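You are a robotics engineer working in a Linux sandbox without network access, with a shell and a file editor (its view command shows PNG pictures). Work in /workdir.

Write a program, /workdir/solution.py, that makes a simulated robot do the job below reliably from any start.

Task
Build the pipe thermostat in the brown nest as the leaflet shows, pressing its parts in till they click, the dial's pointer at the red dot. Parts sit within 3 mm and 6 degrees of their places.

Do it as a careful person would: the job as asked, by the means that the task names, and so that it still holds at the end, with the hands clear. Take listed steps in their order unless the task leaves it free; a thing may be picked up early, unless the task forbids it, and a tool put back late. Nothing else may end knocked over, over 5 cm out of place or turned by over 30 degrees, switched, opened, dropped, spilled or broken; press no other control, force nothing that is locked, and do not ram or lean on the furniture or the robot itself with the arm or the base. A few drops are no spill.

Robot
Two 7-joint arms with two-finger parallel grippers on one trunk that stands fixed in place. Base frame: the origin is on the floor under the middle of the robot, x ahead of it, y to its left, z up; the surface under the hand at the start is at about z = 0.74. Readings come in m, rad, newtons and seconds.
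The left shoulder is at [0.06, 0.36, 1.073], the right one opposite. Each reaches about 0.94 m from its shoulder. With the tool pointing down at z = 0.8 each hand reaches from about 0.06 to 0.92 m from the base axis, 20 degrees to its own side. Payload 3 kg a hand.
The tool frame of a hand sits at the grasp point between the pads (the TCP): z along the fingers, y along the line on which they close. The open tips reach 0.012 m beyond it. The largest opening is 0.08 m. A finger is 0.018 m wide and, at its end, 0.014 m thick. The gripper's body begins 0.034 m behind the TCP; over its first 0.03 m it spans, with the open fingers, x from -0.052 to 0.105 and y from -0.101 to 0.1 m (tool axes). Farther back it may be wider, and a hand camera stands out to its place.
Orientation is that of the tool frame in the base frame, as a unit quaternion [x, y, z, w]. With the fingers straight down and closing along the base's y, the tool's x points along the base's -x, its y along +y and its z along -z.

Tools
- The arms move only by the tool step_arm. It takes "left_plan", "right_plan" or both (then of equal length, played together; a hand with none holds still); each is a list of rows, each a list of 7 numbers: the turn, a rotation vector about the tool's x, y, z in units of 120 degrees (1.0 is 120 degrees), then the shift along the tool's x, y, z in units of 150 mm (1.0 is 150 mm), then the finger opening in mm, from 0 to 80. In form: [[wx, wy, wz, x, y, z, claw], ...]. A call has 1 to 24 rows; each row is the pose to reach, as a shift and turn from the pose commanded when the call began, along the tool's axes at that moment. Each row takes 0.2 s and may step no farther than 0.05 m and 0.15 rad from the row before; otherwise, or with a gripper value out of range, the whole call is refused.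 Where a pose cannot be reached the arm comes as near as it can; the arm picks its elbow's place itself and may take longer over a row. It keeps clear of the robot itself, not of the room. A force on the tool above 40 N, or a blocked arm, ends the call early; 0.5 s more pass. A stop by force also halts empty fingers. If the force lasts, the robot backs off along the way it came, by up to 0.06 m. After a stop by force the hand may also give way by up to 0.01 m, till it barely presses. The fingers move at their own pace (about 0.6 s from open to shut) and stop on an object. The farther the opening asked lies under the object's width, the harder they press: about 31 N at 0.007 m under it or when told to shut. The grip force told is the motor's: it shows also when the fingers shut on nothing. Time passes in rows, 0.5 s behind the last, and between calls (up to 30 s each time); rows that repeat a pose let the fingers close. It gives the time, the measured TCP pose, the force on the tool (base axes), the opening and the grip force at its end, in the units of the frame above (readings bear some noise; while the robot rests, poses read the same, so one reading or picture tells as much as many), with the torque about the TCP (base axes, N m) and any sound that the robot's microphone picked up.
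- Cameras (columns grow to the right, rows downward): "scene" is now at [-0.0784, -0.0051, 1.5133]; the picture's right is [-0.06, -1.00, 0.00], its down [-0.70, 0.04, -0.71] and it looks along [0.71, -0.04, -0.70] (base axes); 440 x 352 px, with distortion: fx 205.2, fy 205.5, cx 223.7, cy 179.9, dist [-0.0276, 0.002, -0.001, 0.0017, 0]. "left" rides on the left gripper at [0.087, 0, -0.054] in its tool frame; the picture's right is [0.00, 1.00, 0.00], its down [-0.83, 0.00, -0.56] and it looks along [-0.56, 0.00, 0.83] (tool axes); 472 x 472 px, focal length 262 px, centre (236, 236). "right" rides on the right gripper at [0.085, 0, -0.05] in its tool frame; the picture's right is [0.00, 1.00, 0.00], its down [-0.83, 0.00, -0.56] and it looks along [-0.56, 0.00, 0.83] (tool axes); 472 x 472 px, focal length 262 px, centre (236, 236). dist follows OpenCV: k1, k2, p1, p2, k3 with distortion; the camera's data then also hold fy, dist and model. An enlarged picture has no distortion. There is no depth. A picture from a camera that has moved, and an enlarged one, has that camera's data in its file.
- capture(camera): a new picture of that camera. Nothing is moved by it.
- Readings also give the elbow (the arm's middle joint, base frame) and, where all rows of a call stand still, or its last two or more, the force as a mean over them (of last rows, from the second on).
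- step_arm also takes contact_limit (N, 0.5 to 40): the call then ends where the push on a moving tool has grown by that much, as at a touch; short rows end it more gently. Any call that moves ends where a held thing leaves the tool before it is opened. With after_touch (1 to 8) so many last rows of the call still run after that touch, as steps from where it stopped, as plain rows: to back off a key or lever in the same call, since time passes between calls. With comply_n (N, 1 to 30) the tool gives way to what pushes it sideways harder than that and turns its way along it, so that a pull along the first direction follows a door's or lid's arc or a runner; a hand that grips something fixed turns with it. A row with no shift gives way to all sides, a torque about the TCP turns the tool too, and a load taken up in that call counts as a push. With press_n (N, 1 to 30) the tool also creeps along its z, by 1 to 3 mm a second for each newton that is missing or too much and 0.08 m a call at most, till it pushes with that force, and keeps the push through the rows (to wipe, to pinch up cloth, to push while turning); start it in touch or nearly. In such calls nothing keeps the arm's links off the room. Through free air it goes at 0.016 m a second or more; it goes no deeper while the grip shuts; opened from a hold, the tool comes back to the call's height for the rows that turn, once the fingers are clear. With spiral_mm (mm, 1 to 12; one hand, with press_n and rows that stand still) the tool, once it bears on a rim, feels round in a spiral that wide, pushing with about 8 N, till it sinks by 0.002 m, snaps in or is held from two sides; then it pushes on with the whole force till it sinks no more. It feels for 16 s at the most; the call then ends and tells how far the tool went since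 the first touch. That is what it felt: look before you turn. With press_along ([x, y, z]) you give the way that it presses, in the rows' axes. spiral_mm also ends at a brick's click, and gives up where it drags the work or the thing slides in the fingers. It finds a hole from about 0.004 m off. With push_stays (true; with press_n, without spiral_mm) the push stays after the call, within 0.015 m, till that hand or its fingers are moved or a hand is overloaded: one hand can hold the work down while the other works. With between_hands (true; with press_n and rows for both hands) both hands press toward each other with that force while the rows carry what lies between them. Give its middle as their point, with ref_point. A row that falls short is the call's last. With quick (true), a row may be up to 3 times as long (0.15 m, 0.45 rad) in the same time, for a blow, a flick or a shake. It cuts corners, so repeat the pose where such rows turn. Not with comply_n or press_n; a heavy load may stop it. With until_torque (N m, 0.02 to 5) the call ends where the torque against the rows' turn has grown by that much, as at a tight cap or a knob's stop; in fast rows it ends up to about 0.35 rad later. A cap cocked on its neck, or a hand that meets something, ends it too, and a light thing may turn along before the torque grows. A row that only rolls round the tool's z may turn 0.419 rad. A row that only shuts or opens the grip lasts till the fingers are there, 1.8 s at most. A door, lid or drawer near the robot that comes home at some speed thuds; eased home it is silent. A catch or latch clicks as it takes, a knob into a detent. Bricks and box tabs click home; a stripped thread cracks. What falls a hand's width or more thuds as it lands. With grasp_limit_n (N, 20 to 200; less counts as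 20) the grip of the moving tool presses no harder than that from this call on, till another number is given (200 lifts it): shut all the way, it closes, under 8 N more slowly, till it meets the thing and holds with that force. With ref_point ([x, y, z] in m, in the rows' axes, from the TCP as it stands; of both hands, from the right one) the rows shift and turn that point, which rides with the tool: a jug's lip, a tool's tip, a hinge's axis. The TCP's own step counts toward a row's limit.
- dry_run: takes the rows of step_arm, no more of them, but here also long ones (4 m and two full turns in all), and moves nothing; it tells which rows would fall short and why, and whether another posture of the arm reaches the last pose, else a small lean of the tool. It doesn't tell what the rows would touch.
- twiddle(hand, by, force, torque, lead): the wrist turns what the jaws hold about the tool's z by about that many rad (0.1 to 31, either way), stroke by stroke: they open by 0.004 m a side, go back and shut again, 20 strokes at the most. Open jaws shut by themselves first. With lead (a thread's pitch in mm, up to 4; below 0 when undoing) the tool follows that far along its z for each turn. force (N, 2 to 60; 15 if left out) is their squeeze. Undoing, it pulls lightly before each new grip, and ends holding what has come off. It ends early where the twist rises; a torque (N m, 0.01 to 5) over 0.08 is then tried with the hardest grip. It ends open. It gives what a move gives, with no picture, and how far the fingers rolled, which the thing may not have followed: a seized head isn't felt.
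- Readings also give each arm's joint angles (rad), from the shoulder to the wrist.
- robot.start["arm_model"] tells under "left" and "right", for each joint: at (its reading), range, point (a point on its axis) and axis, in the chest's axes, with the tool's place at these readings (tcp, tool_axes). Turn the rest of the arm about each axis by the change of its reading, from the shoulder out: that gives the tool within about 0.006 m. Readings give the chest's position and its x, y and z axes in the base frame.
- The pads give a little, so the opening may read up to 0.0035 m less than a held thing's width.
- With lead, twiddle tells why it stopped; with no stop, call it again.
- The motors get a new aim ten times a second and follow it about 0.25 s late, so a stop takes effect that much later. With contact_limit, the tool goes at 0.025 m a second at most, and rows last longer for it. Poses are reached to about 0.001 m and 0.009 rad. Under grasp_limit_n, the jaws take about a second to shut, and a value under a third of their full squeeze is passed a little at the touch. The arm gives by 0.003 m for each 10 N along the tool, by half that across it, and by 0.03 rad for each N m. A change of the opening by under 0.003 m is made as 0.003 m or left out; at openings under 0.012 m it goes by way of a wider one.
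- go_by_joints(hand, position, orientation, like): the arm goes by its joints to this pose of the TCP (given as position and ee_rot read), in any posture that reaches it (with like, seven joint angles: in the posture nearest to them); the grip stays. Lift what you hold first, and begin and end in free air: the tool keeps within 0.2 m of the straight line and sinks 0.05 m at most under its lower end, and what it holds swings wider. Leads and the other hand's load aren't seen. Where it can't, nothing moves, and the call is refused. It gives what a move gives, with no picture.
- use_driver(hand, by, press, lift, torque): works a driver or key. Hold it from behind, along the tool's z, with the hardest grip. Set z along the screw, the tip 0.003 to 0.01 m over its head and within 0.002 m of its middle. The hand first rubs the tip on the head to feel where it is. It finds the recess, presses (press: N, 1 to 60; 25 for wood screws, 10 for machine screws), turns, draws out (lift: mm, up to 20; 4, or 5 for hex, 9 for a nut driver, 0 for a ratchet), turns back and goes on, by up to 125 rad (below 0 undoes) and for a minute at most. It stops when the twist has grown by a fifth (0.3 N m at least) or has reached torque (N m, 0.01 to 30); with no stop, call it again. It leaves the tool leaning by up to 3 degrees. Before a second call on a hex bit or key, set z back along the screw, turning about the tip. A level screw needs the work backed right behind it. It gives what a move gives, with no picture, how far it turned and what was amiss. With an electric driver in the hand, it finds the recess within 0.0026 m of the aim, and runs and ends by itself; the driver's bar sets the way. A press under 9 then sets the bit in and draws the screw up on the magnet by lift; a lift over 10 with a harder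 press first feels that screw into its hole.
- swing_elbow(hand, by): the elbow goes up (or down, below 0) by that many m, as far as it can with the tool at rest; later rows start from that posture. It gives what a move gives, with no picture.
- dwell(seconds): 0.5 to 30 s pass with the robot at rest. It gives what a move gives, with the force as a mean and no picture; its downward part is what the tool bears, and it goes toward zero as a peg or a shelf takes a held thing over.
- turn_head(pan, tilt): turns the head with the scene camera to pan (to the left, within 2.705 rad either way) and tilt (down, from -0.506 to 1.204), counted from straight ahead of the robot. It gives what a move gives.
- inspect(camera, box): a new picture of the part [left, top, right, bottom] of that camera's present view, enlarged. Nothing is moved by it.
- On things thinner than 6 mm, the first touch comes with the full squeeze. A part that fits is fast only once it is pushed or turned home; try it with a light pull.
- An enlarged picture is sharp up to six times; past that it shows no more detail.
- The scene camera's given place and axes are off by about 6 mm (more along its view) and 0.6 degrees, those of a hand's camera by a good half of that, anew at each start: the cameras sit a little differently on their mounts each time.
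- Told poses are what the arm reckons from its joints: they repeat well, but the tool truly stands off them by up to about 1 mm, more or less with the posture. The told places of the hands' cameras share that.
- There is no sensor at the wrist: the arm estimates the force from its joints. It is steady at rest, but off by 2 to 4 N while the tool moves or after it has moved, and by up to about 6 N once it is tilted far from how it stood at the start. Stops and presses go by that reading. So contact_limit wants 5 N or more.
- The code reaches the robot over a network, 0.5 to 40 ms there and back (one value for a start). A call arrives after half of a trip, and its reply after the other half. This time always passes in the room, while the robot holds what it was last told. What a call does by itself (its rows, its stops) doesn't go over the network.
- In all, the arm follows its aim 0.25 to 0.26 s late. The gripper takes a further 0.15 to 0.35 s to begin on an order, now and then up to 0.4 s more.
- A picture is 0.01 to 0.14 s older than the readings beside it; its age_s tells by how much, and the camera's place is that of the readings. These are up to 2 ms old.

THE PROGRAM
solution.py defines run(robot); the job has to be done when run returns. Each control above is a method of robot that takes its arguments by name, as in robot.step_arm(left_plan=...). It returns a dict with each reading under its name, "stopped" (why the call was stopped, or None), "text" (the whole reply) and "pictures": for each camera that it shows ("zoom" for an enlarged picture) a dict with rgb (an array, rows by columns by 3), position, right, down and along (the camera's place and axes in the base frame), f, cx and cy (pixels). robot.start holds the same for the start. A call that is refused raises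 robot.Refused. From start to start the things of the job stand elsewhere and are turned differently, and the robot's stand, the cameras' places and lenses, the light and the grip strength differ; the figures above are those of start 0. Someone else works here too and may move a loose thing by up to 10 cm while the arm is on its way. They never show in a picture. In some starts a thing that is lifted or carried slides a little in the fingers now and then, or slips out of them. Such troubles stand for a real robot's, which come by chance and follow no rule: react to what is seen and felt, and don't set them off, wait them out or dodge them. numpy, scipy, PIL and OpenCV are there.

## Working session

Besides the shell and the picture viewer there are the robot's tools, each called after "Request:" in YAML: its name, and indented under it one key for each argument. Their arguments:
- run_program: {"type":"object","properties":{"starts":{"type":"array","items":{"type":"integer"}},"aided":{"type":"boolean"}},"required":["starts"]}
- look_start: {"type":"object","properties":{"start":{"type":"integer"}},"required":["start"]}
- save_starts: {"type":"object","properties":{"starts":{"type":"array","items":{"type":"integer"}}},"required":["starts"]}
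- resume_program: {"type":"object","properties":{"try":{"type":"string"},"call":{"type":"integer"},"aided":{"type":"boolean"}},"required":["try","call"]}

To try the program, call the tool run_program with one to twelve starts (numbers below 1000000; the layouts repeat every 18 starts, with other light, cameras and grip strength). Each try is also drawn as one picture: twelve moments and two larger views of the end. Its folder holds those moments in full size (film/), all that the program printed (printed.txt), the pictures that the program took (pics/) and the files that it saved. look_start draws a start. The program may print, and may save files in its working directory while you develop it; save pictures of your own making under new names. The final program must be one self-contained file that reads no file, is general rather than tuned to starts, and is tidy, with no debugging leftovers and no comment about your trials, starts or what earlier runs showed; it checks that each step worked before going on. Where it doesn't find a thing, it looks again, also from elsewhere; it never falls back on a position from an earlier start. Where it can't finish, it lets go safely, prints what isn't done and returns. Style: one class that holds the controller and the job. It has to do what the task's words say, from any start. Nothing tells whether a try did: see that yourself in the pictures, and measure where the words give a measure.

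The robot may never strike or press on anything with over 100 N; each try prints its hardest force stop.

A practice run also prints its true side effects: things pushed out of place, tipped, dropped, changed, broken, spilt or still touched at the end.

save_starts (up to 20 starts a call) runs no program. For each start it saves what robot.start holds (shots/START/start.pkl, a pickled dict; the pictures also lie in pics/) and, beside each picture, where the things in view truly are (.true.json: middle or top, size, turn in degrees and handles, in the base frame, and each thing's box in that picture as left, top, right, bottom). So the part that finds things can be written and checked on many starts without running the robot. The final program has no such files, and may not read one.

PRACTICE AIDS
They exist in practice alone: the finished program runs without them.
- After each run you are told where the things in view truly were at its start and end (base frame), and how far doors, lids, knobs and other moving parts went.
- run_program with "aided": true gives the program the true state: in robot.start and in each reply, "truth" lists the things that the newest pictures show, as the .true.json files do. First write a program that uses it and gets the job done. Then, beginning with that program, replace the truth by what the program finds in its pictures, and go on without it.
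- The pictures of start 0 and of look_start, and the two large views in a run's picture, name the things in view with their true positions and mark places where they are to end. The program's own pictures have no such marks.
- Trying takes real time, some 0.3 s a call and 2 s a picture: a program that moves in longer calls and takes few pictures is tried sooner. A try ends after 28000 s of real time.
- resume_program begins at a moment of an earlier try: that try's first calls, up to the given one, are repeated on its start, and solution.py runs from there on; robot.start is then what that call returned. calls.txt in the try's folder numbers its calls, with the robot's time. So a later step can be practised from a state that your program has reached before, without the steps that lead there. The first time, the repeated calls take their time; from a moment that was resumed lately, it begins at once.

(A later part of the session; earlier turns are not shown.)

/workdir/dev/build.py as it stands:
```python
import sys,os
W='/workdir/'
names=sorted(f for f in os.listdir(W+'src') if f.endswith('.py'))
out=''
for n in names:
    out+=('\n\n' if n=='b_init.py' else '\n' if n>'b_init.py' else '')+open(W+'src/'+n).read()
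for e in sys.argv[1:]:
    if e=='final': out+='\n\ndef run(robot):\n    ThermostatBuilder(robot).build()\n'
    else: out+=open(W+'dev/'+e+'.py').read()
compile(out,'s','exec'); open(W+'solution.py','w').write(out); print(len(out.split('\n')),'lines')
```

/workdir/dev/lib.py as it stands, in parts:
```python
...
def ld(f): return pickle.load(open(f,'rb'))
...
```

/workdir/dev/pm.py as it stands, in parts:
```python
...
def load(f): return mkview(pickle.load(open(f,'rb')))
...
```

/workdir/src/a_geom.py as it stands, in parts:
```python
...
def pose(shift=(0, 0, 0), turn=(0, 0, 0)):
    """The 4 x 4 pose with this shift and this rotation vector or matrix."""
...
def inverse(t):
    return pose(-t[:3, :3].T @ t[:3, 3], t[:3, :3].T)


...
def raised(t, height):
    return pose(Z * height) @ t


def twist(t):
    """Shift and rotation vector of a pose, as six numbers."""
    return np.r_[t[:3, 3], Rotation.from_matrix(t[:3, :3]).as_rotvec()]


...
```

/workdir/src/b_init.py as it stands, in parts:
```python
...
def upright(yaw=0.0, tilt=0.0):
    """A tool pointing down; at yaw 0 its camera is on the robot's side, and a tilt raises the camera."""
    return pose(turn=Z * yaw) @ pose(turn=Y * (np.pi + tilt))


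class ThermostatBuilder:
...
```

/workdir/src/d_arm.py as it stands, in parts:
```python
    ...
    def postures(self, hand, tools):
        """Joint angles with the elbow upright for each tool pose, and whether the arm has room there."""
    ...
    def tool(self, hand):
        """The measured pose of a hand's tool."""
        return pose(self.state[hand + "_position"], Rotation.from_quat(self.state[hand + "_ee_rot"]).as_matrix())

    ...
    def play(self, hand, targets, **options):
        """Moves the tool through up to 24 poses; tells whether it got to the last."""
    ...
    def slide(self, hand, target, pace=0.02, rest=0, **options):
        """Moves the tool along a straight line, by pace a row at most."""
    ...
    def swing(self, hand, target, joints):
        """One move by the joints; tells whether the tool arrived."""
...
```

View /workdir/start0/pics/000_scene.png

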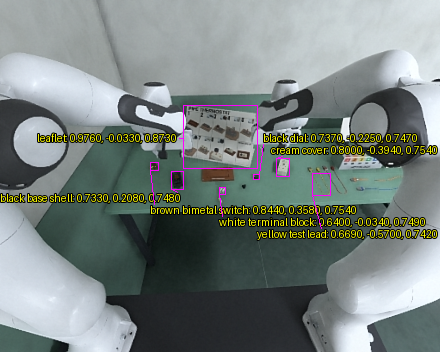

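```bash
cd /workdir && cut -c1-260 runs/015_start18/log.txt | sed -n 141,420p | grep -v "inspect\|1 rows last" | sed -e "s/'like': \[[^]]*\], //" -e "s/, 'orientation': \[[^]]*\]//" -e "s/step_arm {'[a-z]*_plan': //" | cut -c1-200 | sed -n 1,200p
```

```text
## fit107_15 look_again terminal block s0.03 n400 [-5.82, -0.31, -0.25, -0.01, -0.0, -13.34]
## rec terminal block [ 0.64  -0.035  0.749] 0.015 0.38
108 '5 rows last [0.0, 0.0, 0.0, 0.0, 0.0, 0.0, 14.0]'} -> t154.9 [636.6, -42.7, 811.3] F[0.6, 1.4, 1.7] w14.0 g0 
109 go_by_joints {'hand': 'right', 'position': [0.69, 0.0, 1.03]} -> t158.9 [690.0, -0.2, 1029.9] F[-0.8, 1.8, 1.0] w14.0 g0 
110 capture {'camera': 'right'}  taken
## rec terminal block [0.639 0.055 0.75 ] 0.013 0.88
112 go_by_joints {'hand': 'right', 'position': [0.69, -0.3, 1.03]} -> t161.2 [689.8, -300.3, 1029.6] F[0.8, 1.5, 1.0] w14.0 g0 
113 capture {'camera': 'right'}  taken
114 go_by_joints {'hand': 'right', 'position': [0.4, -0.36, 1.0]} -> t164.1 [399.3, -360.3, 1000.1] F[0.6, 0.4, 1.6] w14.0 g0 
115 '5 rows last [0.0, 0.0, 0.0, 0.0, 0.0, 0.0, 14.0]'} -> t166.3 [399.8, 360.2, 999.7] F[-0.4, -2.4, -3.5] w14.0 g0 
116 go_by_joints {'hand': 'left', 'position': [0.69, 0.3, 1.03]} -> t168.8 [690.0, 300.3, 1030.5] F[1.6, -0.5, -1.3] w14.0 g0 
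117 capture {'camera': 'left'}  taken
## plan terminal block right w30 tilt -35 yaw 65 cost 2.50 bench
118 go_by_joints {'hand': 'left', 'position': [0.4, 0.36, 1.0]} -> t174.9 [399.6, 360.2, 1000.0] F[1.0, -0.1, -0.7] w14.0 g0 
119 '5 rows last [0.0, 0.0, 0.0, 0.0, 0.0, 0.0, 36.0]'} -> t176.9 [400.0, -360.1, 999.9] F[-0.2, -0.3, 0.9] w35.9 g0 
120 go_by_joints {'hand': 'right', 'position': [0.635, 0.047, 0.812]} -> t180.0 [635.4, 47.1, 811.5] F[0.1, 1.4, 2.3] w35.9 g0 
## fit121_16 look_again terminal block s1.00 n400 [-0.66, -1.03, 0.04, -0.04, 0.01, 0.03]
122 '4 rows last [-0.0, 0.0, -0.0, 12.4, 0.2, 15.6, 36.0]'} -> t181.4 [634.3, 45.9, 791.3] F[0.5, 0.5, 2.3] w35.9 g0 
126 '8 rows last [0.0, 0.0, 0.0, 17.2, 0.1, 24.6, 36.0]', 'contact_limit': 8} -> t185.8 [634.7, 46.7, 761.8] F[-0.7, 2.6, 2.2] w35.9 g0 
127 '5 rows last [0.0, 0.0, 0.0, 0.0, 0.0, 0.0, 0.0]'} -> t188.0 [634.7, 46.7, 761.8] F[-0.7, 2.8, 2.1] w29.3 g29 
128 '6 rows last [-0.2, 0.0, -0.1, -28.4, -0.3, -41.3, 0.0]'} -> t189.7 [633.9, 46.0, 811.2] F[0.5, 1.7, 0.9] w29.3 g29 
## fit129_17 refit_load terminal block s0.97 n225 [0.5, 0.2, -0.37, 0.11, -1.57, -0.05]
130 go_by_joints {'hand': 'right', 'position': [0.635, 0.046, 0.842]} -> t190.8 [634.6, 46.0, 841.2] F[-0.3, 1.1, 1.3] w29.3 g29 
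131 go_by_joints {'hand': 'right', 'position': [0.616, 0.159, 0.839]} -> t194.7 [616.7, 159.1, 838.5] F[-0.2, 1.0, 0.3] w29.3 g29 
132 go_by_joints {'hand': 'right', 'position': [0.616, 0.159, 0.809]} -> t195.6 [616.6, 159.2, 808.5] F[0.1, 1.8, 0.8] w29.3 g29 
## fit133_18 refit_load terminal block s0.94 n253 [-0.2, 1.4, 0.9, 0.2, 0.94, 0.44]
134 '8 rows last [-0.2, -0.9, -0.4, -31.3, -1.5, 20.0, 0.0]'} -> t197.8 [616.3, 160.8, 771.6] F[0.5, 0.2, 0.7] w29.3 g29 
138 '9 rows last [0.0, 0.0, 0.0, -10.3, -0.0, 7.0, 0.0]', 'contact_limit': 6} -> t202.4 [617.2, 161.5, 760.1] F[-0.2, -0.6, 2.3] w29.3 g29 
139 '5 rows last [0.0, 0.0, 0.0, 0.0, 0.0, 0.0, 36.0]'} -> t204.2 [616.9, 161.0, 759.3] F[0.5, 0.6, 0.7] w36.3 g0 
140 '7 rows last [0.0, 0.0, 0.0, 41.3, 0.1, -28.2, 36.0]'} -> t206.1 [617.3, 160.7, 809.7] F[-0.2, 1.1, 0.4] w36.3 g0 
## let go terminal block in nest frame [-169.47, -141.95, -1.85, -0.05, 0.61, -119.79]
## plan terminal block right w18 tilt 0 yaw -120 cost 0.42 seat
141 '5 rows last [0.0, 0.0, 0.0, 0.0, 0.0, 0.0, 24.0]'} -> t208.0 [617.2, 160.8, 809.3] F[-0.4, 1.5, 0.0] w24.2 g0 
142 go_by_joints {'hand': 'right', 'position': [0.617, 0.161, 0.839]} -> t209.7 [617.3, 160.9, 838.1] F[-0.5, 0.8, 0.2] w24.2 g0 
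143 go_by_joints {'hand': 'right', 'position': [0.627, 0.153, 0.848]} -> t213.7 [627.1, 152.5, 847.9] F[-0.7, 1.4, 2.1] w24.2 g0 
144 go_by_joints {'hand': 'right', 'position': [0.627, 0.153, 0.818]} -> t214.6 [626.9, 152.5, 817.3] F[0.5, 0.8, 0.5] w24.2 g0 
## fit145_19 look_again terminal block s0.96 n316 [2.45, 0.39, 0.37, -0.04, 0.01, 0.23]
146 '4 rows last [-0.0, -0.0, -0.2, 1.6, 1.9, 19.6, 24.0]'} -> t216.0 [629.4, 153.3, 798.0] F[-0.4, 1.1, 0.2] w24.2 g0 
149 '8 rows last [0.0, 0.0, 0.0, 0.1, -0.1, 30.0, 24.0]', 'contact_limit': 8} -> t220.5 [629.5, 153.1, 768.1] F[-0.4, 0.3, 0.9] w24.2 g0 
150 '5 rows last [0.0, 0.0, 0.0, 0.0, 0.0, 0.0, 0.0]'} -> t223.2 [629.5, 153.3, 768.3] F[-0.3, 0.9, 0.0] w16.8 g29 
151 '6 rows last [0.1, 0.1, -0.1, 0.0, 0.0, -50.7, 0.0]'} -> t224.9 [629.2, 153.5, 818.8] F[-1.3, 0.7, 1.5] w16.8 g29 
## fit152_20 refit_load terminal block s0.77 n283 [-0.02, 1.24, -0.4, 0.18, -0.15, -0.06]
153 go_by_joints {'hand': 'right', 'position': [0.629, 0.153, 0.848]} -> t226.0 [628.8, 153.5, 847.5] F[0.6, 0.3, 0.1] w16.8 g29 
154 go_by_joints {'hand': 'right', 'position': [0.77, -0.047, 0.862]} -> t227.7 [770.0, -46.3, 862.1] F[0.5, 1.3, -0.1] w16.8 g29 
155 go_by_joints {'hand': 'right', 'position': [0.77, -0.047, 0.832]} -> t228.6 [770.0, -46.4, 833.3] F[-0.1, 0.3, 0.8] w16.8 g29 
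## fit156_21 refit_load terminal block s0.86 n286 [0.94, 0.06, 0.45, -0.07, -0.01, 0.01]
## fit157_22 refit_fixed base shell s0.55 n114 [0.1, -1.56, -0.89, -0.09, 0.01, 0.02]
158 '8 rows last [-0.0, -0.0, -0.0, -0.9, 1.6, 35.4, 0.0]', 'contact_limit': 8} -> t231.0 [769.1, -48.1, 796.4] F[0.3, 0.1, 1.4] w16.8 g29 
## fit163_23 refit_load terminal block s0.89 n280 [-0.04, 0.41, -0.43, -0.02, 0.13, -0.03]
## fit164_24 refit_fixed base shell s0.43 n86 [-0.09, 0.3, 0.16, -0.14, 0.05, 0.07]
170 '18 rows last [0.0, 0.0, 0.0, 0.1, -0.0, 18.0, 0.0]', 'contact_limit': 6} -> t242.3 [769.6, -47.3, 783.5] F[1.5, 0.3, 1.2] w16.8 g29 stopped in row 18 (right hand): the force on the tool changed b
171 '6 rows last [0.0, 0.0, 0.0, 0.0, 0.0, 0.0, 0.0]', 'press_n': 6, 'press_along': [-0.002, -0.0, 1.0]} -> t244.1 [769.6, -47.0, 783.4] F[-2.1, -0.9, 7.6] w16.8 g29 
172 '6 rows last [0.0, 0.0, 0.0, 0.0, 0.0, 0.0, 0.0]', 'press_n': 12, 'press_along': [-0.002, -0.0, 1.0]} -> t245.8 [769.6, -47.0, 783.3] F[-4.1, -0.4, 12.3] w16.8 g28 
173 '6 rows last [0.0, 0.0, 0.0, 0.0, 0.0, 0.0, 0.0]', 'press_n': 20, 'press_along': [-0.002, -0.0, 1.0]} -> t247.6 [769.7, -46.7, 783.1] F[-6.9, -1.4, 19.3] w16.8 g29 
174 '6 rows last [0.0, 0.0, 0.0, 0.0, 0.0, 0.0, 0.0]', 'press_n': 28, 'press_along': [-0.002, -0.0, 1.0]} -> t249.3 [769.5, -47.0, 782.2] F[-16.6, -5.7, 29.9] w16.8 g29 heard: snap
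175 '5 rows last [0.0, 0.0, 0.0, 0.0, 0.0, 0.0, 24.0]'} -> t252.2 [769.5, -47.0, 782.2] F[0.4, 0.4, 0.5] w23.8 g0 
176 '7 rows last [0.0, 0.0, 0.0, -0.1, 0.2, -50.0, 24.0]'} -> t254.1 [769.1, -47.9, 815.3] F[-0.2, 0.8, 0.3] w23.8 g0 
## let go terminal block in nest frame [31.37, 1.06, 12.71, -0.23, -0.01, -179.89]
## plan pilot light left w12 tilt -30 yaw -158 cost 1.83 bench
177 go_by_joints {'hand': 'right', 'position': [0.4, -0.36, 1.0]} -> t262.2 [399.8, -359.8, 1000.2] F[0.8, 0.1, 0.5] w23.8 g0 
178 '5 rows last [0.0, 0.0, 0.0, 0.0, 0.0, 0.0, 18.0]'} -> t263.8 [399.9, 359.9, 1000.2] F[0.4, 0.4, -0.9] w18.3 g0 
179 go_by_joints {'hand': 'left', 'position': [0.588, -0.015, 0.806]} -> t267.9 [587.4, -15.0, 805.9] F[0.5, 0.3, -2.3] w18.3 g0 
## fit180_25 look_again pilot light s0.87 n65 [-1.16, -0.23, -0.44, -0.04, 0.09, -0.09]
## rec pilot light [ 0.58  -0.019  0.747] 0.015 0.86
181 '5 rows last [0.0, -0.1, 0.1, 9.2, -0.2, 18.3, 18.0]'} -> t269.8 [587.3, -16.0, 785.6] F[-0.9, 1.5, -0.8] w18.3 g0 
185 '8 rows last [0.0, 0.0, 0.0, 15.0, 0.1, 26.0, 18.0]', 'contact_limit': 8} -> t274.2 [586.8, -15.2, 755.8] F[0.3, 0.5, -3.1] w18.3 g0 
186 '5 rows last [0.0, 0.0, 0.0, 0.0, 0.0, 0.0, 0.0]'} -> t276.1 [586.9, -15.3, 756.0] F[0.4, 0.7, -2.9] w10.9 g29 
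187 '5 rows last [-0.1, -0.1, 0.2, -25.1, 0.1, -43.0, 0.0]'} -> t277.7 [586.4, -15.1, 804.8] F[1.9, 2.8, -3.7] w10.9 g29 
## fit188_26 refit_load pilot light s0.73 n42 [1.35, -0.28, -0.6, -0.06, 2.47, -0.18]
189 go_by_joints {'hand': 'left', 'position': [0.587, -0.015, 0.836]} -> t278.7 [586.6, -14.9, 835.1] F[1.6, 1.5, -2.5] w10.9 g29 
190 go_by_joints {'hand': 'left', 'position': [0.587, -0.075, 0.846]} -> t282.3 [587.1, -75.2, 846.4] F[-0.2, 2.0, -1.1] w10.9 g29 
191 go_by_joints {'hand': 'left', 'position': [0.587, -0.075, 0.816]} -> t283.2 [587.1, -75.1, 817.2] F[-1.3, 0.5, -2.1] w10.9 g29 
## fit192_27 refit_load pilot light s1.00 n48 [-0.32, 0.08, -0.03, 0.01, 0.76, 0.05]
193 '8 rows last [-0.0, -0.8, -0.0, -31.6, 0.0, 20.5, 0.0]'} -> t285.4 [587.4, -74.2, 779.0] F[0.3, 2.2, -1.2] w10.9 g30 
196 '9 rows last [0.0, 0.0, 0.0, -10.5, 0.1, 6.9, 0.0]', 'contact_limit': 6} -> t289.2 [588.0, -74.9, 767.1] F[-0.8, 1.9, 1.6] w10.9 g29 
197 '5 rows last [0.0, 0.0, 0.0, 0.0, 0.0, 0.0, 18.0]'} -> t291.0 [587.7, -74.8, 766.3] F[-0.5, 1.6, -1.4] w17.9 g0 
198 '7 rows last [0.0, 0.0, 0.0, 41.8, -0.2, -27.4, 18.0]'} -> t292.9 [587.7, -74.3, 816.1] F[-0.1, 1.2, -2.3] w17.9 g0 
## let go pilot light in nest frame [54.91, -172.63, -2.14, -0.38, 0.4, -74.95]
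## plan pilot light right w12 tilt 0 yaw 15 cost 0.18 seat
199 go_by_joints {'hand': 'left', 'position': [0.4, 0.36, 1.0]} -> t296.2 [399.4, 359.9, 999.8] F[2.3, 1.3, -1.0] w17.9 g0 
200 '5 rows last [0.0, 0.0, 0.0, 0.0, 0.0, 0.0, 18.0]'} -> t298.2 [399.7, -359.8, 1000.1] F[0.1, 0.5, 1.3] w17.9 g0 
201 go_by_joints {'hand': 'right', 'position': [0.596, -0.072, 0.817]} -> t300.8 [595.5, -71.2, 816.8] F[-0.1, -0.1, 1.0] w17.9 g0 
## fit202_28 look_again pilot light s1.00 n71 [-0.71, -0.6, 0.31, 0.04, 0.05, -0.5]
203 '4 rows last [-0.0, 0.0, 0.5, 0.8, -0.4, 19.7, 18.0]'} -> t302.3 [595.5, -71.9, 797.7] F[0.1, 0.3, 1.4] w17.9 g0 
207 '8 rows last [0.0, 0.0, 0.0, -0.1, -0.1, 30.0, 18.0]', 'contact_limit': 8} -> t306.7 [594.9, -72.3, 767.7] F[0.4, 0.3, 1.3] w17.9 g0 
208 '5 rows last [0.0, 0.0, 0.0, 0.0, 0.0, 0.0, 0.0]'} -> t308.6 [594.9, -72.3, 767.7] F[0.2, 0.2, 1.1] w12.1 g28 
209 '5 rows last [0.1, -0.1, 0.1, 0.1, -0.4, -49.6, 0.0]'} -> t310.2 [594.7, -72.2, 817.6] F[-0.8, 0.4, 0.5] w12.1 g29 
## fit210_29 refit_load pilot light s0.85 n71 [0.26, -0.47, -0.1, 0.31, -0.13, -0.01]
211 go_by_joints {'hand': 'right', 'position': [0.77, -0.027, 0.831]} -> t312.9 [769.4, -26.8, 830.3] F[-0.2, 0.6, 0.1] w12.1 g29 
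## fit212_30 refit_load pilot light s0.81 n79 [0.42, 0.94, -0.05, -0.05, 0.16, 0.01]
## fit213_31 refit_fixed base shell s0.86 n179 [-0.4, 1.08, 0.27, -0.02, 0.01, 0.07]
214 '7 rows last [0.0, -0.1, -0.1, -1.5, -0.8, 34.8, 0.0]', 'contact_limit': 8} -> t315.2 [770.5, -24.7, 796.5] F[0.8, 0.9, 0.5] w12.1 g29 
## fit219_32 refit_load pilot light s0.76 n65 [0.1, 0.2, -0.03, -0.07, -0.14, 0.0]
## fit220_33 refit_fixed base shell s0.83 n160 [-0.13, -0.1, -0.05, -0.02, -0.01, 0.02]
226 '18 rows last [0.0, 0.0, 0.0, -0.1, -0.1, 18.0, 0.0]', 'contact_limit': 6} -> t326.7 [770.4, -25.2, 782.6] F[0.7, 0.5, 1.2] w12.1 g29 stopped in row 18 (right hand): the force on the tool changed 
227 '6 rows last [0.0, 0.0, 0.0, 0.0, 0.0, 0.0, 0.0]', 'press_n': 6, 'press_along': [-0.004, -0.007, 1.0]} -> t328.4 [770.5, -24.9, 782.5] F[1.0, 0.3, 5.9] w12.1 g29 
228 '6 rows last [0.0, 0.0, 0.0, 0.0, 0.0, 0.0, 0.0]', 'press_n': 12, 'press_along': [-0.004, -0.007, 1.0]} -> t330.2 [770.6, -25.0, 782.4] F[-1.1, 0.0, 11.9] w12.1 g29 
229 '6 rows last [0.0, 0.0, 0.0, 0.0, 0.0, 0.0, 0.0]', 'press_n': 20, 'press_along': [-0.004, -0.007, 1.0]} -> t331.9 [770.9, -25.0, 782.3] F[-5.0, -1.9, 18.5] w12.1 g29 
230 '6 rows last [0.0, 0.0, 0.0, 0.0, 0.0, 0.0, 0.0]', 'press_n': 28, 'press_along': [-0.004, -0.007, 1.0]} -> t333.7 [771.0, -25.3, 781.5] F[-12.1, -4.9, 27.4] w12.1 g29 heard: snap
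231 '5 rows last [0.0, 0.0, 0.0, 0.0, 0.0, 0.0, 18.0]'} -> t336.6 [770.9, -25.3, 781.9] F[-0.4, 0.5, 1.0] w17.9 g0 
232 '7 rows last [0.0, 0.0, 0.0, 0.1, 0.1, -50.0, 18.0]'} -> t338.6 [769.9, -25.3, 814.9] F[-0.4, 0.6, 0.5] w17.9 g0 
## let go pilot light in nest frame [9.64, 1.58, 12.68, 0.26, 0.35, 0.04]
## plan grommet right w20 tilt 10 yaw 65 cost 0.44 seat
233 '5 rows last [0.0, 0.0, 0.0, 0.0, 0.0, 0.0, 26.0]'} -> t340.7 [770.0, -25.5, 815.8] F[-0.4, 1.1, 0.7] w26.1 g0 
234 go_by_joints {'hand': 'right', 'position': [0.771, -0.025, 0.862]} -> t341.7 [770.7, -25.6, 861.5] F[0.3, 0.4, 0.9] w26.1 g0 
235 go_by_joints {'hand': 'right', 'position': [0.662, -0.15, 0.84]} -> t343.7 [662.1, -150.4, 840.0] F[0.2, 2.2, 1.0] w26.1 g0 
236 go_by_joints {'hand': 'right', 'position': [0.662, -0.15, 0.81]} -> t344.5 [662.8, -149.9, 811.5] F[0.2, 0.0, 1.0] w26.1 g0 
## fit237_34 look_again grommet s1.00 n164 [-1.24, -0.28, 0.55, 0.0, 0.03, 0.01]
238 '4 rows last [-0.0, 0.0, -0.0, -2.6, 1.0, 19.3, 26.0]'} -> t346.0 [661.0, -150.1, 790.6] F[0.8, 1.3, 1.0] w26.1 g0 
242 '8 rows last [0.0, 0.0, 0.0, -5.2, -0.0, 29.5, 26.0]', 'contact_limit': 8} -> t350.5 [660.2, -150.5, 760.7] F[-0.2, -0.6, 1.2] w26.1 g0 
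243 '5 rows last [0.0, 0.0, 0.0, 0.0, 0.0, 0.0, 0.0]'} -> t352.4 [660.2, -150.5, 760.8] F[-0.5, -0.2, 1.2] w19.5 g30 
244 '6 rows last [0.0, 0.0, -0.1, 8.2, -0.3, -49.3, 0.0]'} -> t354.2 [660.7, -150.2, 810.8] F[-0.4, 1.5, 0.2] w19.5 g29 
## fit245_35 refit_load grommet s0.98 n80 [0.14, 0.23, -0.63, 0.05, 0.75, -0.01]
246 go_by_joints {'hand': 'right', 'position': [0.769, -0.069, 0.829]} -> t358.4 [769.1, -68.6, 829.3] F[0.4, 0.6, 1.2] w19.5 g29 
## fit247_36 refit_load grommet s0.99 n76 [-2.23, 0.46, -0.39, 0.01, -0.16, 0.07]
## fit248_37 refit_fixed base shell s0.51 n194 [0.94, 1.14, 2.15, 0.03, -0.06, 0.08]
249 '7 rows last [-0.1, 0.2, -0.2, -2.0, 0.6, 33.0, 0.0]', 'contact_limit': 8} -> t360.7 [770.0, -65.5, 795.9] F[1.7, 0.7, 1.5] w19.5 g29 
## fit251_38 refit_load grommet s0.97 n51 [0.1, -0.04, 0.18, 0.07, -0.03, -0.0]
## fit252_39 refit_fixed base shell s0.62 n189 [0.49, -0.96, -2.34, 0.0, -0.0, -0.05]
258 '18 rows last [0.0, -0.0, 0.0, -2.9, -0.0, 17.8, 0.0]', 'contact_limit': 6} -> t368.3 [770.2, -67.0, 786.7] F[0.2, 0.4, 1.4] w19.5 g29 stopped in row 12 (right hand): the force on the tool changed
259 '6 rows last [0.0, 0.0, 0.0, 0.0, 0.0, 0.0, 0.0]', 'press_n': 6, 'press_along': [-0.161, -0.0, 0.987]} -> t370.1 [770.6, -66.7, 781.0] F[-1.0, 0.1, 5.0] w19.5 g29 
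260 '6 rows last [0.0, 0.0, 0.0, 0.0, 0.0, 0.0, 0.0]', 'press_n': 12, 'press_along': [-0.161, -0.0, 0.987]} -> t371.8 [770.8, -66.6, 780.8] F[-2.3, 0.6, 11.7] w19.5 g29 
261 '6 rows last [0.0, 0.0, 0.0, 0.0, 0.0, 0.0, 0.0]', 'press_n': 20, 'press_along': [-0.161, -0.0, 0.987]} -> t373.6 [770.7, -66.5, 779.8] F[-7.1, -0.6, 19.5] w19.5 g29 heard: snap
262 '6 rows last [0.0, 0.0, 0.0, 0.0, 0.0, 0.0, 0.0]', 'press_n': 28, 'press_along': [-0.161, -0.0, 0.987]} -> t375.3 [770.7, -66.4, 779.8] F[-11.9, -2.5, 27.6] w19.5 g29 
263 '5 rows last [0.0, 0.0, 0.0, 0.0, 0.0, 0.0, 26.0]'} -> t377.9 [770.6, -66.5, 779.9] F[-0.5, 0.9, 1.0] w25.4 g0 
264 '7 rows last [0.0, 0.0, 0.0, 8.2, 0.2, -49.3, 26.0]'} -> t379.9 [769.7, -66.9, 813.3] F[0.0, 0.0, 1.6] w25.4 g0 
## let go grommet in nest frame [50.44, 1.15, 18.09, 0.2, 0.34, 0.03]
## plan cover right w52 tilt -0 yaw 157 cost 0.17 seat
265 '5 rows last [0.0, 0.0, 0.0, 0.0, 0.0, 0.0, 58.0]'} -> t382.1 [769.9, -66.8, 813.4] F[-0.5, 1.0, 0.7] w57.3 g0 
266 go_by_joints {'hand': 'right', 'position': [0.771, -0.066, 0.86]} -> t383.1 [770.3, -66.5, 859.7] F[-0.3, -0.4, 1.2] w57.3 g0 
267 go_by_joints {'hand': 'right', 'position': [0.8, -0.393, 0.844]} -> t390.0 [799.4, -393.0, 843.3] F[0.6, 1.4, 0.0] w57.3 g0 
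268 go_by_joints {'hand': 'right', 'position': [0.8, -0.393, 0.814]} -> t390.9 [800.0, -392.7, 814.0] F[0.3, 0.7, 1.5] w57.3 g0 
## fit269_40 look_again cover s0.94 n274 [-0.5, -2.49, -0.29, -0.07, -0.1, 0.02]
270 '5 rows last [-0.0, 0.1, -0.0, 0.5, 2.5, 20.3, 58.0]'} -> t392.5 [799.5, -395.4, 792.9] F[-0.2, 1.5, 0.5] w57.3 g0 
274 '8 rows last [0.0, 0.0, 0.0, -0.1, -0.1, 30.0, 58.0]', 'contact_limit': 8} -> t396.9 [799.2, -395.4, 764.1] F[-0.5, 0.5, 0.6] w57.3 g0 
275 '5 rows last [0.0, 0.0, 0.0, 0.0, 0.0, 0.0, 0.0]'} -> t398.9 [799.1, -395.8, 762.8] F[-1.9, 0.6, 2.1] w51.5 g30 
276 '5 rows last [0.1, -0.2, -0.0, 0.6, 0.3, -49.9, 0.0]'} -> t400.4 [798.8, -395.8, 812.7] F[0.0, 0.1, 0.3] w51.5 g28 
## fit277_41 refit_load cover s0.87 n272 [0.03, 1.99, -0.94, -0.0, -0.18, 0.18]
278 go_by_joints {'hand': 'right', 'position': [0.759, -0.394, 0.843]} -> t401.8 [759.6, -393.1, 842.9] F[0.3, -0.2, -0.1] w51.5 g28 
279 go_by_joints {'hand': 'right', 'position': [0.737, -0.033, 0.861]} -> t404.7 [736.8, -33.2, 861.5] F[0.3, 0.3, -0.3] w51.5 g29 
280 go_by_joints {'hand': 'right', 'position': [0.773, -0.016, 0.831]} -> t406.1 [772.5, -16.0, 831.8] F[-0.1, 0.2, -0.1] w51.5 g29 
## fit281_42 refit_load cover s0.87 n270 [0.79, -1.47, 0.18, 0.05, -0.0, -0.04]
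## fit282_43 refit_fixed base shell s0.79 n56 [-1.55, -0.58, 0.28, -0.05, 0.01, -0.08]
283 '7 rows last [-0.1, 0.1, 0.1, -0.3, 2.9, 34.5, 0.0]', 'contact_limit': 8} -> t408.4 [769.8, -15.8, 796.1] F[1.1, 1.8, 1.0] w51.5 g29 
## fit288_44 refit_load cover s0.91 n258 [-0.18, 0.31, -0.18, 0.14, -0.13, 0.02]
## fit289_45 refit_fixed base shell s0.79 n35 [-0.47, 0.23, -0.15, -0.01, -0.0, -0.09]
295 '18 rows last [-0.0, 0.0, 0.0, -0.0, -0.1, 18.0, 0.0]', 'contact_limit': 6} -> t419.6 [770.8, -15.0, 783.2] F[-1.2, 0.3, 1.6] w51.5 g29 stopped in row 18 (right hand): the force on the tool change
296 '6 rows last [0.0, 0.0, 0.0, 0.0, 0.0, 0.0, 0.0]', 'press_n': 6, 'press_along': [-0.004, -0.007, 1.0]} -> t421.3 [770.8, -15.0, 783.0] F[-0.9, -0.6, 5.6] w51.5 g29 
297 '6 rows last [0.0, 0.0, 0.0, 0.0, 0.0, 0.0, 0.0]', 'press_n': 12, 'press_along': [-0.004, -0.007, 1.0]} -> t423.1 [770.8, -14.9, 782.9] F[-4.9, -1.0, 12.4] w51.5 g29 
298 '6 rows last [0.0, 0.0, 0.0, 0.0, 0.0, 0.0, 0.0]', 'press_n': 20, 'press_along': [-0.004, -0.007, 1.0]} -> t424.8 [770.7, -15.2, 781.7] F[-11.1, -6.3, 20.1] w51.5 g29 heard: snap
299 '6 rows last [0.0, 0.0, 0.0, 0.0, 0.0, 0.0, 0.0]', 'press_n': 28, 'press_along': [-0.004, -0.007, 1.0]} -> t426.6 [770.7, -15.2, 781.7] F[-15.7, -8.6, 27.2] w51.5 g29 
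300 '5 rows last [0.0, 0.0, 0.0, 0.0, 0.0, 0.0, 58.0]'} -> t429.2 [770.6, -15.3, 781.8] F[-0.2, 0.3, -0.4] w57.7 g0 
301 '7 rows last [0.0, 0.0, 0.0, 0.2, 0.4, -50.0, 58.0]'} -> t431.1 [770.0, -15.8, 816.2] F[0.4, 0.0, 0.4] w57.7 g0 
## let go cover in nest frame [-0.74, 1.56, 17.79, -0.13, 0.42, 0.1]
## plan dial right w31 tilt -10 yaw 147 cost 0.28 seat
302 '5 rows last [0.0, 0.0, 0.0, 0.0, 0.0, 0.0, 37.4]'} -> t433.4 [770.0, -15.7, 816.0] F[0.4, 0.1, 0.4] w37.4 g0 
303 go_by_joints {'hand': 'right', 'position': [0.771, -0.015, 0.862]} -> t434.4 [770.5, -15.7, 860.8] F[-0.2, 0.2, 0.4] w37.4 g0 
304 go_by_joints {'hand': 'right', 'position': [0.739, -0.226, 0.837]} -> t437.0 [738.5, -226.2, 837.1] F[0.0, 0.7, -0.8] w37.4 g0 
305 go_by_joints {'hand': 'right', 'position': [0.739, -0.226, 0.807]} -> t437.8 [739.1, -226.1, 806.6] F[-0.4, 1.6, 0.2] w37.4 g0 
## fit306_46 look_again dial s0.86 n224 [-1.54, -1.5, 0.26, 0.01, -0.05, 0.64]
## rec dial [ 0.737 -0.225  0.747] 0.015 0.87
307 '4 rows last [-0.1, 0.0, -0.6, 3.0, 2.1, 19.5, 37.4]'} -> t439.5 [737.5, -227.7, 786.8] F[0.4, 1.0, 1.0] w37.4 g0 
311 '8 rows last [0.0, 0.0, 0.0, 5.2, -0.0, 29.5, 37.4]', 'contact_limit': 8} -> t444.1 [737.0, -227.5, 757.0] F[0.0, 0.4, 1.1] w37.4 g0 
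312 '5 rows last [0.0, 0.0, 0.0, 0.0, 0.0, 0.0, 0.0]'} -> t446.0 [737.0, -227.5, 757.0] F[-0.1, 0.2, 1.2] w30.4 g29 
313 '5 rows last [0.1, -0.0, 0.3, -8.4, 0.1, -48.8, 0.0]'} -> t447.6 [736.6, -227.4, 807.1] F[0.8, 1.0, 0.5] w30.4 g29 
## fit314_47 refit_load dial s0.94 n171 [0.66, 1.42, -0.23, 0.05, 0.55, -0.01]
315 go_by_joints {'hand': 'right', 'position': [0.769, 0.008, 0.855]} -> t451.4 [769.2, 8.3, 854.8] F[0.8, 1.6, 1.3] w30.4 g29 
## fit316_48 refit_load dial s0.93 n165 [-0.47, -1.92, 0.09, -0.03, -0.35, 0.35]
## fit317_49 refit_fixed cover s0.98 n263 [-0.1, 0.18, -0.01, -0.03, -0.05, 0.15]
318 '8 rows last [0.1, 0.3, -0.5, 6.8, 2.1, 34.4, 0.0]', 'contact_limit': 8} -> t453.7 [767.4, 9.3, 819.1] F[1.3, 0.0, 2.4] w30.4 g29 
## fit323_50 refit_load dial s0.90 n164 [0.05, 0.46, 0.02, 0.02, 0.0, 0.02]
## fit324_51 refit_fixed cover s0.98 n222 [0.05, 0.34, 0.02, -0.03, -0.05, -0.01]
329 '18 rows last [0.0, 0.0, -0.0, 3.2, 0.0, 17.7, 0.0]', 'contact_limit': 6} -> t464.1 [769.0, 9.6, 806.6] F[-0.9, 0.7, 1.0] w30.4 g29 stopped in row 18 (right hand): the force on the tool changed by
330 '6 rows last [0.0, 0.0, 0.0, 0.0, 0.0, 0.0, 0.0]', 'press_n': 6, 'press_along': [0.177, 0.0, 0.984]} -> t465.9 [769.2, 9.7, 806.4] F[-1.2, 0.3, 5.6] w30.4 g29 
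331 '6 rows last [0.0, 0.0, 0.0, 0.0, 0.0, 0.0, 0.0]', 'press_n': 12, 'press_along': [0.177, 0.0, 0.984]} -> t467.7 [769.7, 9.6, 806.2] F[-0.3, 0.9, 12.0] w30.4 g29 
332 '6 rows last [0.0, 0.0, 0.0, 0.0, 0.0, 0.0, 0.0]', 'press_n': 20, 'press_along': [0.177, 0.0, 0.984]} -> t469.4 [769.3, 10.2, 804.1] F[-5.6, -2.4, 19.5] w30.4 g29 heard: snap, snap
```

```bash
cd /workdir && cat runs/017_start18/solution.py; cat runs/017_start18/printed.txt | cut -c1-330
```

```text
import numpy as np
def run(robot):
    def go(tag,rows,**k):
        r=robot.step_arm(right_plan=[[0,0,0,0,0,z/150,w] for z,w in rows],**k)
        print(tag,'t%.1f'%r['time'],np.round(np.array(r['right_position'])*1000,1),r['right_ft_force'],r['right_gripper_width'],[l[:150] for l in r['text'].split('\n') if not l.startswith(('time','left','right','chest','head','truth'))])
    go('press 28',[(0,0)]*12,press_n=28,comply_n=3)
    for i in range(5): go('up 2',[(-2,0)])
    go('press 28',[(0,0)]*12,press_n=28,comply_n=3)
    go('press 2',[(0,0)]*10,press_n=2,comply_n=3)
    go('up 2',[(-2,0)])
    go('press 28',[(0,0)]*12,press_n=28,comply_n=3)
    go('open',[(0,24)]*5)
    go('still',[(0,24)]*3)
    go('up 5',[(-5,24)])
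    go('up 20',[(-10,24),(-20,24)])
press 28 t245.3 [769.4 -47.4 782.2] [-0.8, 1.5, 27.4] 0.0168 ['heard: snap']
up 2 t246.0 [769.4 -47.4 782.2] [0.0, 2.0, 25.7] 0.0168 []
up 2 t246.8 [769.3 -47.4 782.2] [1.8, 2.8, 22.5] 0.0168 []
up 2 t247.5 [769.3 -47.4 782.2] [3.2, 3.3, 18.9] 0.0168 []
up 2 t248.3 [769.1 -47.5 782.2] [3.8, 2.0, 15.9] 0.0168 []
up 2 t249.0 [768.7 -47.4 782.3] [3.6, 2.3, 12.9] 0.0168 []
press 28 t251.9 [768.7 -47.3 782.3] [0.7, 1.4, 27.0] 0.0168 []
press 2 t254.5 [768.7 -47.6 782.5] [2.2, 2.4, 1.7] 0.0168 []
up 2 t255.2 [768.7 -47.5 782.7] [2.2, 1.8, 1.3] 0.0168 []
press 28 t258.2 [769.2 -47.3 782. ] [1.4, 1.5, 26.9] 0.0168 []
open t261.0 [769.1 -47.4 782.1] [1.2, 0.7, 0.8] 0.0238 []
still t262.2 [769.1 -47.4 782. ] [0.9, 0.6, 0.8] 0.0238 []
up 5 t262.9 [766.9 -48.6 777.3] [4.3, 3.3, 12.9] 0.0234 []
up 20 t263.9 [764.6 -50.4 788.1] [0.3, 1.0, 0.7] 0.0238 []
```

```bash
cd /workdir && cat > dev/exp5.py <<'EOF'
def run(robot):
    s=ThermostatBuilder(robot); out=[]
    rng=np.random.default_rng(0)
    for hand in HANDS:
        s.use(hand)
        for x,y,yaw,tilt in ((0.77,0.0,0,0),(0.77,0.0,90,10),(0.80,0.05,-90,-25),(0.64,0.1,40,-35),(0.72,-0.05,150,0)):
            y*=1 if hand=='left' else -1
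            T0=pose([x,y,0.85])@upright(yaw*DEG,tilt*DEG)
            for gain,step in ((0,4),(1,4),(0.6,4),(1,2.5),(0.6,2.5)):
                j,ok=s.postures(hand,raised(T0,0.05))
                if not ok[0] or not s.swing(hand,raised(T0,0.05),j[0]): continue
                T=pose(np.r_[rng.normal(0,0.001,2),0])@T0
                s.slide(hand,raised(T,0.022),0.005)
                errs=[twist(inverse(pose(raised(T,0.022)[:3,3]))@s.tool(hand)@inverse(pose(turn=T[:3,:3])))]
                bias=np.zeros(6); h=0.022
                for k in range(5):
                    bias+=gain*twist(inverse(s.tool(hand))@raised(T,h)); h-=step*MM
                    s.play(hand,[raised(T,h)@pose(bias[:3],bias[3:])],contact_limit=8)
                    errs.append(twist(inverse(pose(raised(T,h)[:3,3]))@s.tool(hand)@inverse(pose(turn=T[:3,:3]))))
                out.append((hand,x,yaw,gain,step,np.array(errs)))
    import pickle; pickle.dump(out,open('track.pkl','wb')); print(len(out))
EOF
python dev/build.py exp5
cd dev && python - <<'EOF'
from lib import *
for f in sorted(glob.glob(W+'runs/015_start18/fit*.pkl'))[::5]:
    v=ld(f)['view']; print(np.round(twist(inverse(v.tool)@v.told)*[1000,1000,1000,57.3,57.3,57.3],2), round(v.f), v.centre.round(1))
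EOF
```

```text
1142 lines
[ 86.75  -0.01 -53.12 -26.75 -26.9   87.04] 436 [237.2 205.6]
[ 86.59   0.2  -52.98 -26.84 -26.81  87.2 ] 289 [235.5 211.2]
[ 86.94   0.31 -53.08 -26.79 -26.89  87.17] 568 [246.3  12.5]
[ 87.34  -0.5  -54.21 -26.69 -26.85  87.08] 803 [235.5 330.5]
[ 85.84   0.59 -53.85 -26.82 -26.82  87.19] 871 [232.2 -20.4]
[ 86.54   0.01 -53.25 -26.78 -26.85  87.16] 859 [232.2 284.7]
[ 87.68  -0.02 -53.78 -26.75 -26.86  87.21] 825 [235.5 -63.4]
[ 87.84  -0.53 -53.57 -26.79 -26.8   87.12] 982 [ 231.8 -135.4]
[ 86.99   0.96 -53.14 -26.85 -26.75  87.1 ] 424 [232.3 214.5]
[ 87.83   0.23 -53.23 -26.87 -26.87  87.15] 394 [231.  190.4]
[ 87.26  -0.52 -53.64 -26.73 -26.92  87.22] 736 [235.5 -28.6]
```

Request:
run_program:
  starts: [18]

```text
start 18: the program ran to its end; ended at 261 s after 247 calls; force stops 0; side effects: none; picture: runs/018_start18/film.png
truly, at the start (base frame, m): black base shell middle [0.733, 0.208, 0.748], turned -167.0 degrees; brown bimetal switch middle [0.844, 0.358, 0.754], turned -146.0 degrees; white terminal block middle [0.64, -0.034, 0.749], turned -127.0 degrees; orange pilot light middle [0.58, -0.018, 0.746], turned -158.0 degrees; black cable grommet middle [0.663, -0.148, 0.749], turned 65.0 degrees; cream cover middle [0.8, -0.394, 0.754], turned -23.0 degrees; black dial middle [0.737, -0.225, 0.747], turned 12.0 degrees
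truly, at the end (base frame, m): black base shell middle [0.733, 0.208, 0.748], turned -167.0 degrees; brown bimetal switch middle [0.844, 0.358, 0.754], turned -146.0 degrees; white terminal block middle [0.64, -0.034, 0.749], turned -127.0 degrees; orange pilot light middle [0.58, -0.018, 0.746], turned -158.0 degrees; black cable grommet middle [0.663, -0.148, 0.749], turned 65.0 degrees; leaflet middle [0.976, -0.033, 0.873], turned -108.0 degrees
35
```

```bash
cd /workdir && python - <<'EOF'
import pickle,numpy as np
np.set_printoptions(suppress=True,precision=2,linewidth=200)
o=pickle.load(open('runs/018_start18/track.pkl','rb'))
from collections import defaultdict
d=defaultdict(list)
for h,x,yaw,g,st,e in o: d[(g,st)].append(e*[1000,1000,1000,57.3,57.3,57.3])
for k,v in d.items():
    v=np.array(v); print(k,len(v),'xy rms by step',np.sqrt((v[:,:,:2]**2).sum(2).mean(0)),'max',np.abs(v[:,2:,:2]).max(),'z',np.sqrt((v[:,:,2]**2).mean(0)),'rot',np.sqrt((v[:,:,3:]**2).sum(2).mean(0)))
for h,x,yaw,g,st,e in o[:10]: print(h,x,yaw,g,st,(e[:,0]*1000),(e[:,1]*1000))
EOF
```

```text
(0, 4) 7 xy rms by step [0.46 0.37 0.22 0.35 0.28 0.33] max 0.4426195893411089 z [0.25 0.27 0.48 0.18 0.28 0.22] rot [0.25 0.25 0.25 0.26 0.25 0.25]
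(1, 4) 7 xy rms by step [0.37 0.56 0.39 0.64 0.65 0.35] max 0.9515100700930244 z [0.42 0.28 0.49 0.3  0.53 0.61] rot [0.2  0.26 0.41 0.37 0.43 0.28]
(0.6, 4) 7 xy rms by step [0.5  0.51 0.47 0.47 0.69 0.57] max 1.003470181651811 z [0.35 0.44 0.49 0.46 0.48 0.32] rot [0.26 0.32 0.33 0.29 0.32 0.33]
(1, 2.5) 7 xy rms by step [0.39 0.61 0.63 0.55 0.64 0.71] max 0.9470809631292422 z [0.29 0.44 0.4  0.34 0.36 0.58] rot [0.21 0.26 0.36 0.33 0.32 0.42]
(0.6, 2.5) 7 xy rms by step [0.37 0.55 0.42 0.47 0.56 0.39] max 0.7574866305573225 z [0.09 0.31 0.25 0.44 0.44 0.33] rot [0.24 0.27 0.21 0.28 0.36 0.2 ]
left 0.77 0 0 4 [-0.53 -0.33 -0.23 -0.33 -0.13 -0.43] [-0.07 -0.07 -0.17 -0.37 -0.27 -0.17]
left 0.77 0 1 4 [-0.44  0.46  0.16  0.46 -0.84  0.26] [-0.3  0.8 -0.2 -0.3  0.1  0.1]
left 0.77 0 0.6 4 [ 0.24  0.04 -0.26 -0.16 -0.26  0.04] [ 0.44 -0.16 -0.16 -0.36  0.04  0.24]
left 0.77 0 1 2.5 [-0.1  0.1 -0.  -0.2  0.8 -0.7] [ 0.35  0.05 -0.95  0.45 -0.05 -0.05]
left 0.77 0 0.6 2.5 [ 0.2  0.3  0.   0.1 -0.7  0.4] [-0.03  0.37 -0.23 -0.23 -0.03 -0.23]
left 0.77 90 0 4 [-0.08  0.22  0.12  0.32  0.22  0.02] [ 0.06  0.06  0.16  0.06 -0.04  0.26]
left 0.77 90 1 4 [-0.17  0.03 -0.07  0.83 -0.67  0.13] [-0.18 -0.28  0.12  0.22 -0.08  0.52]
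left 0.77 90 0.6 4 [-0.15  0.45 -0.75  0.25  0.35  0.65] [ 0.23 -0.07 -0.37 -0.07 -0.47  0.63]
left 0.77 90 1 2.5 [ 0.34 -0.66  0.24  0.04  0.24  0.04] [ 0.02  0.42  0.42 -0.78  0.32 -0.58]
left 0.77 90 0.6 2.5 [-0.31  0.39  0.09  0.19 -0.11 -0.11] [-0.34 -0.24 -0.04  0.06  0.76  0.16]
```

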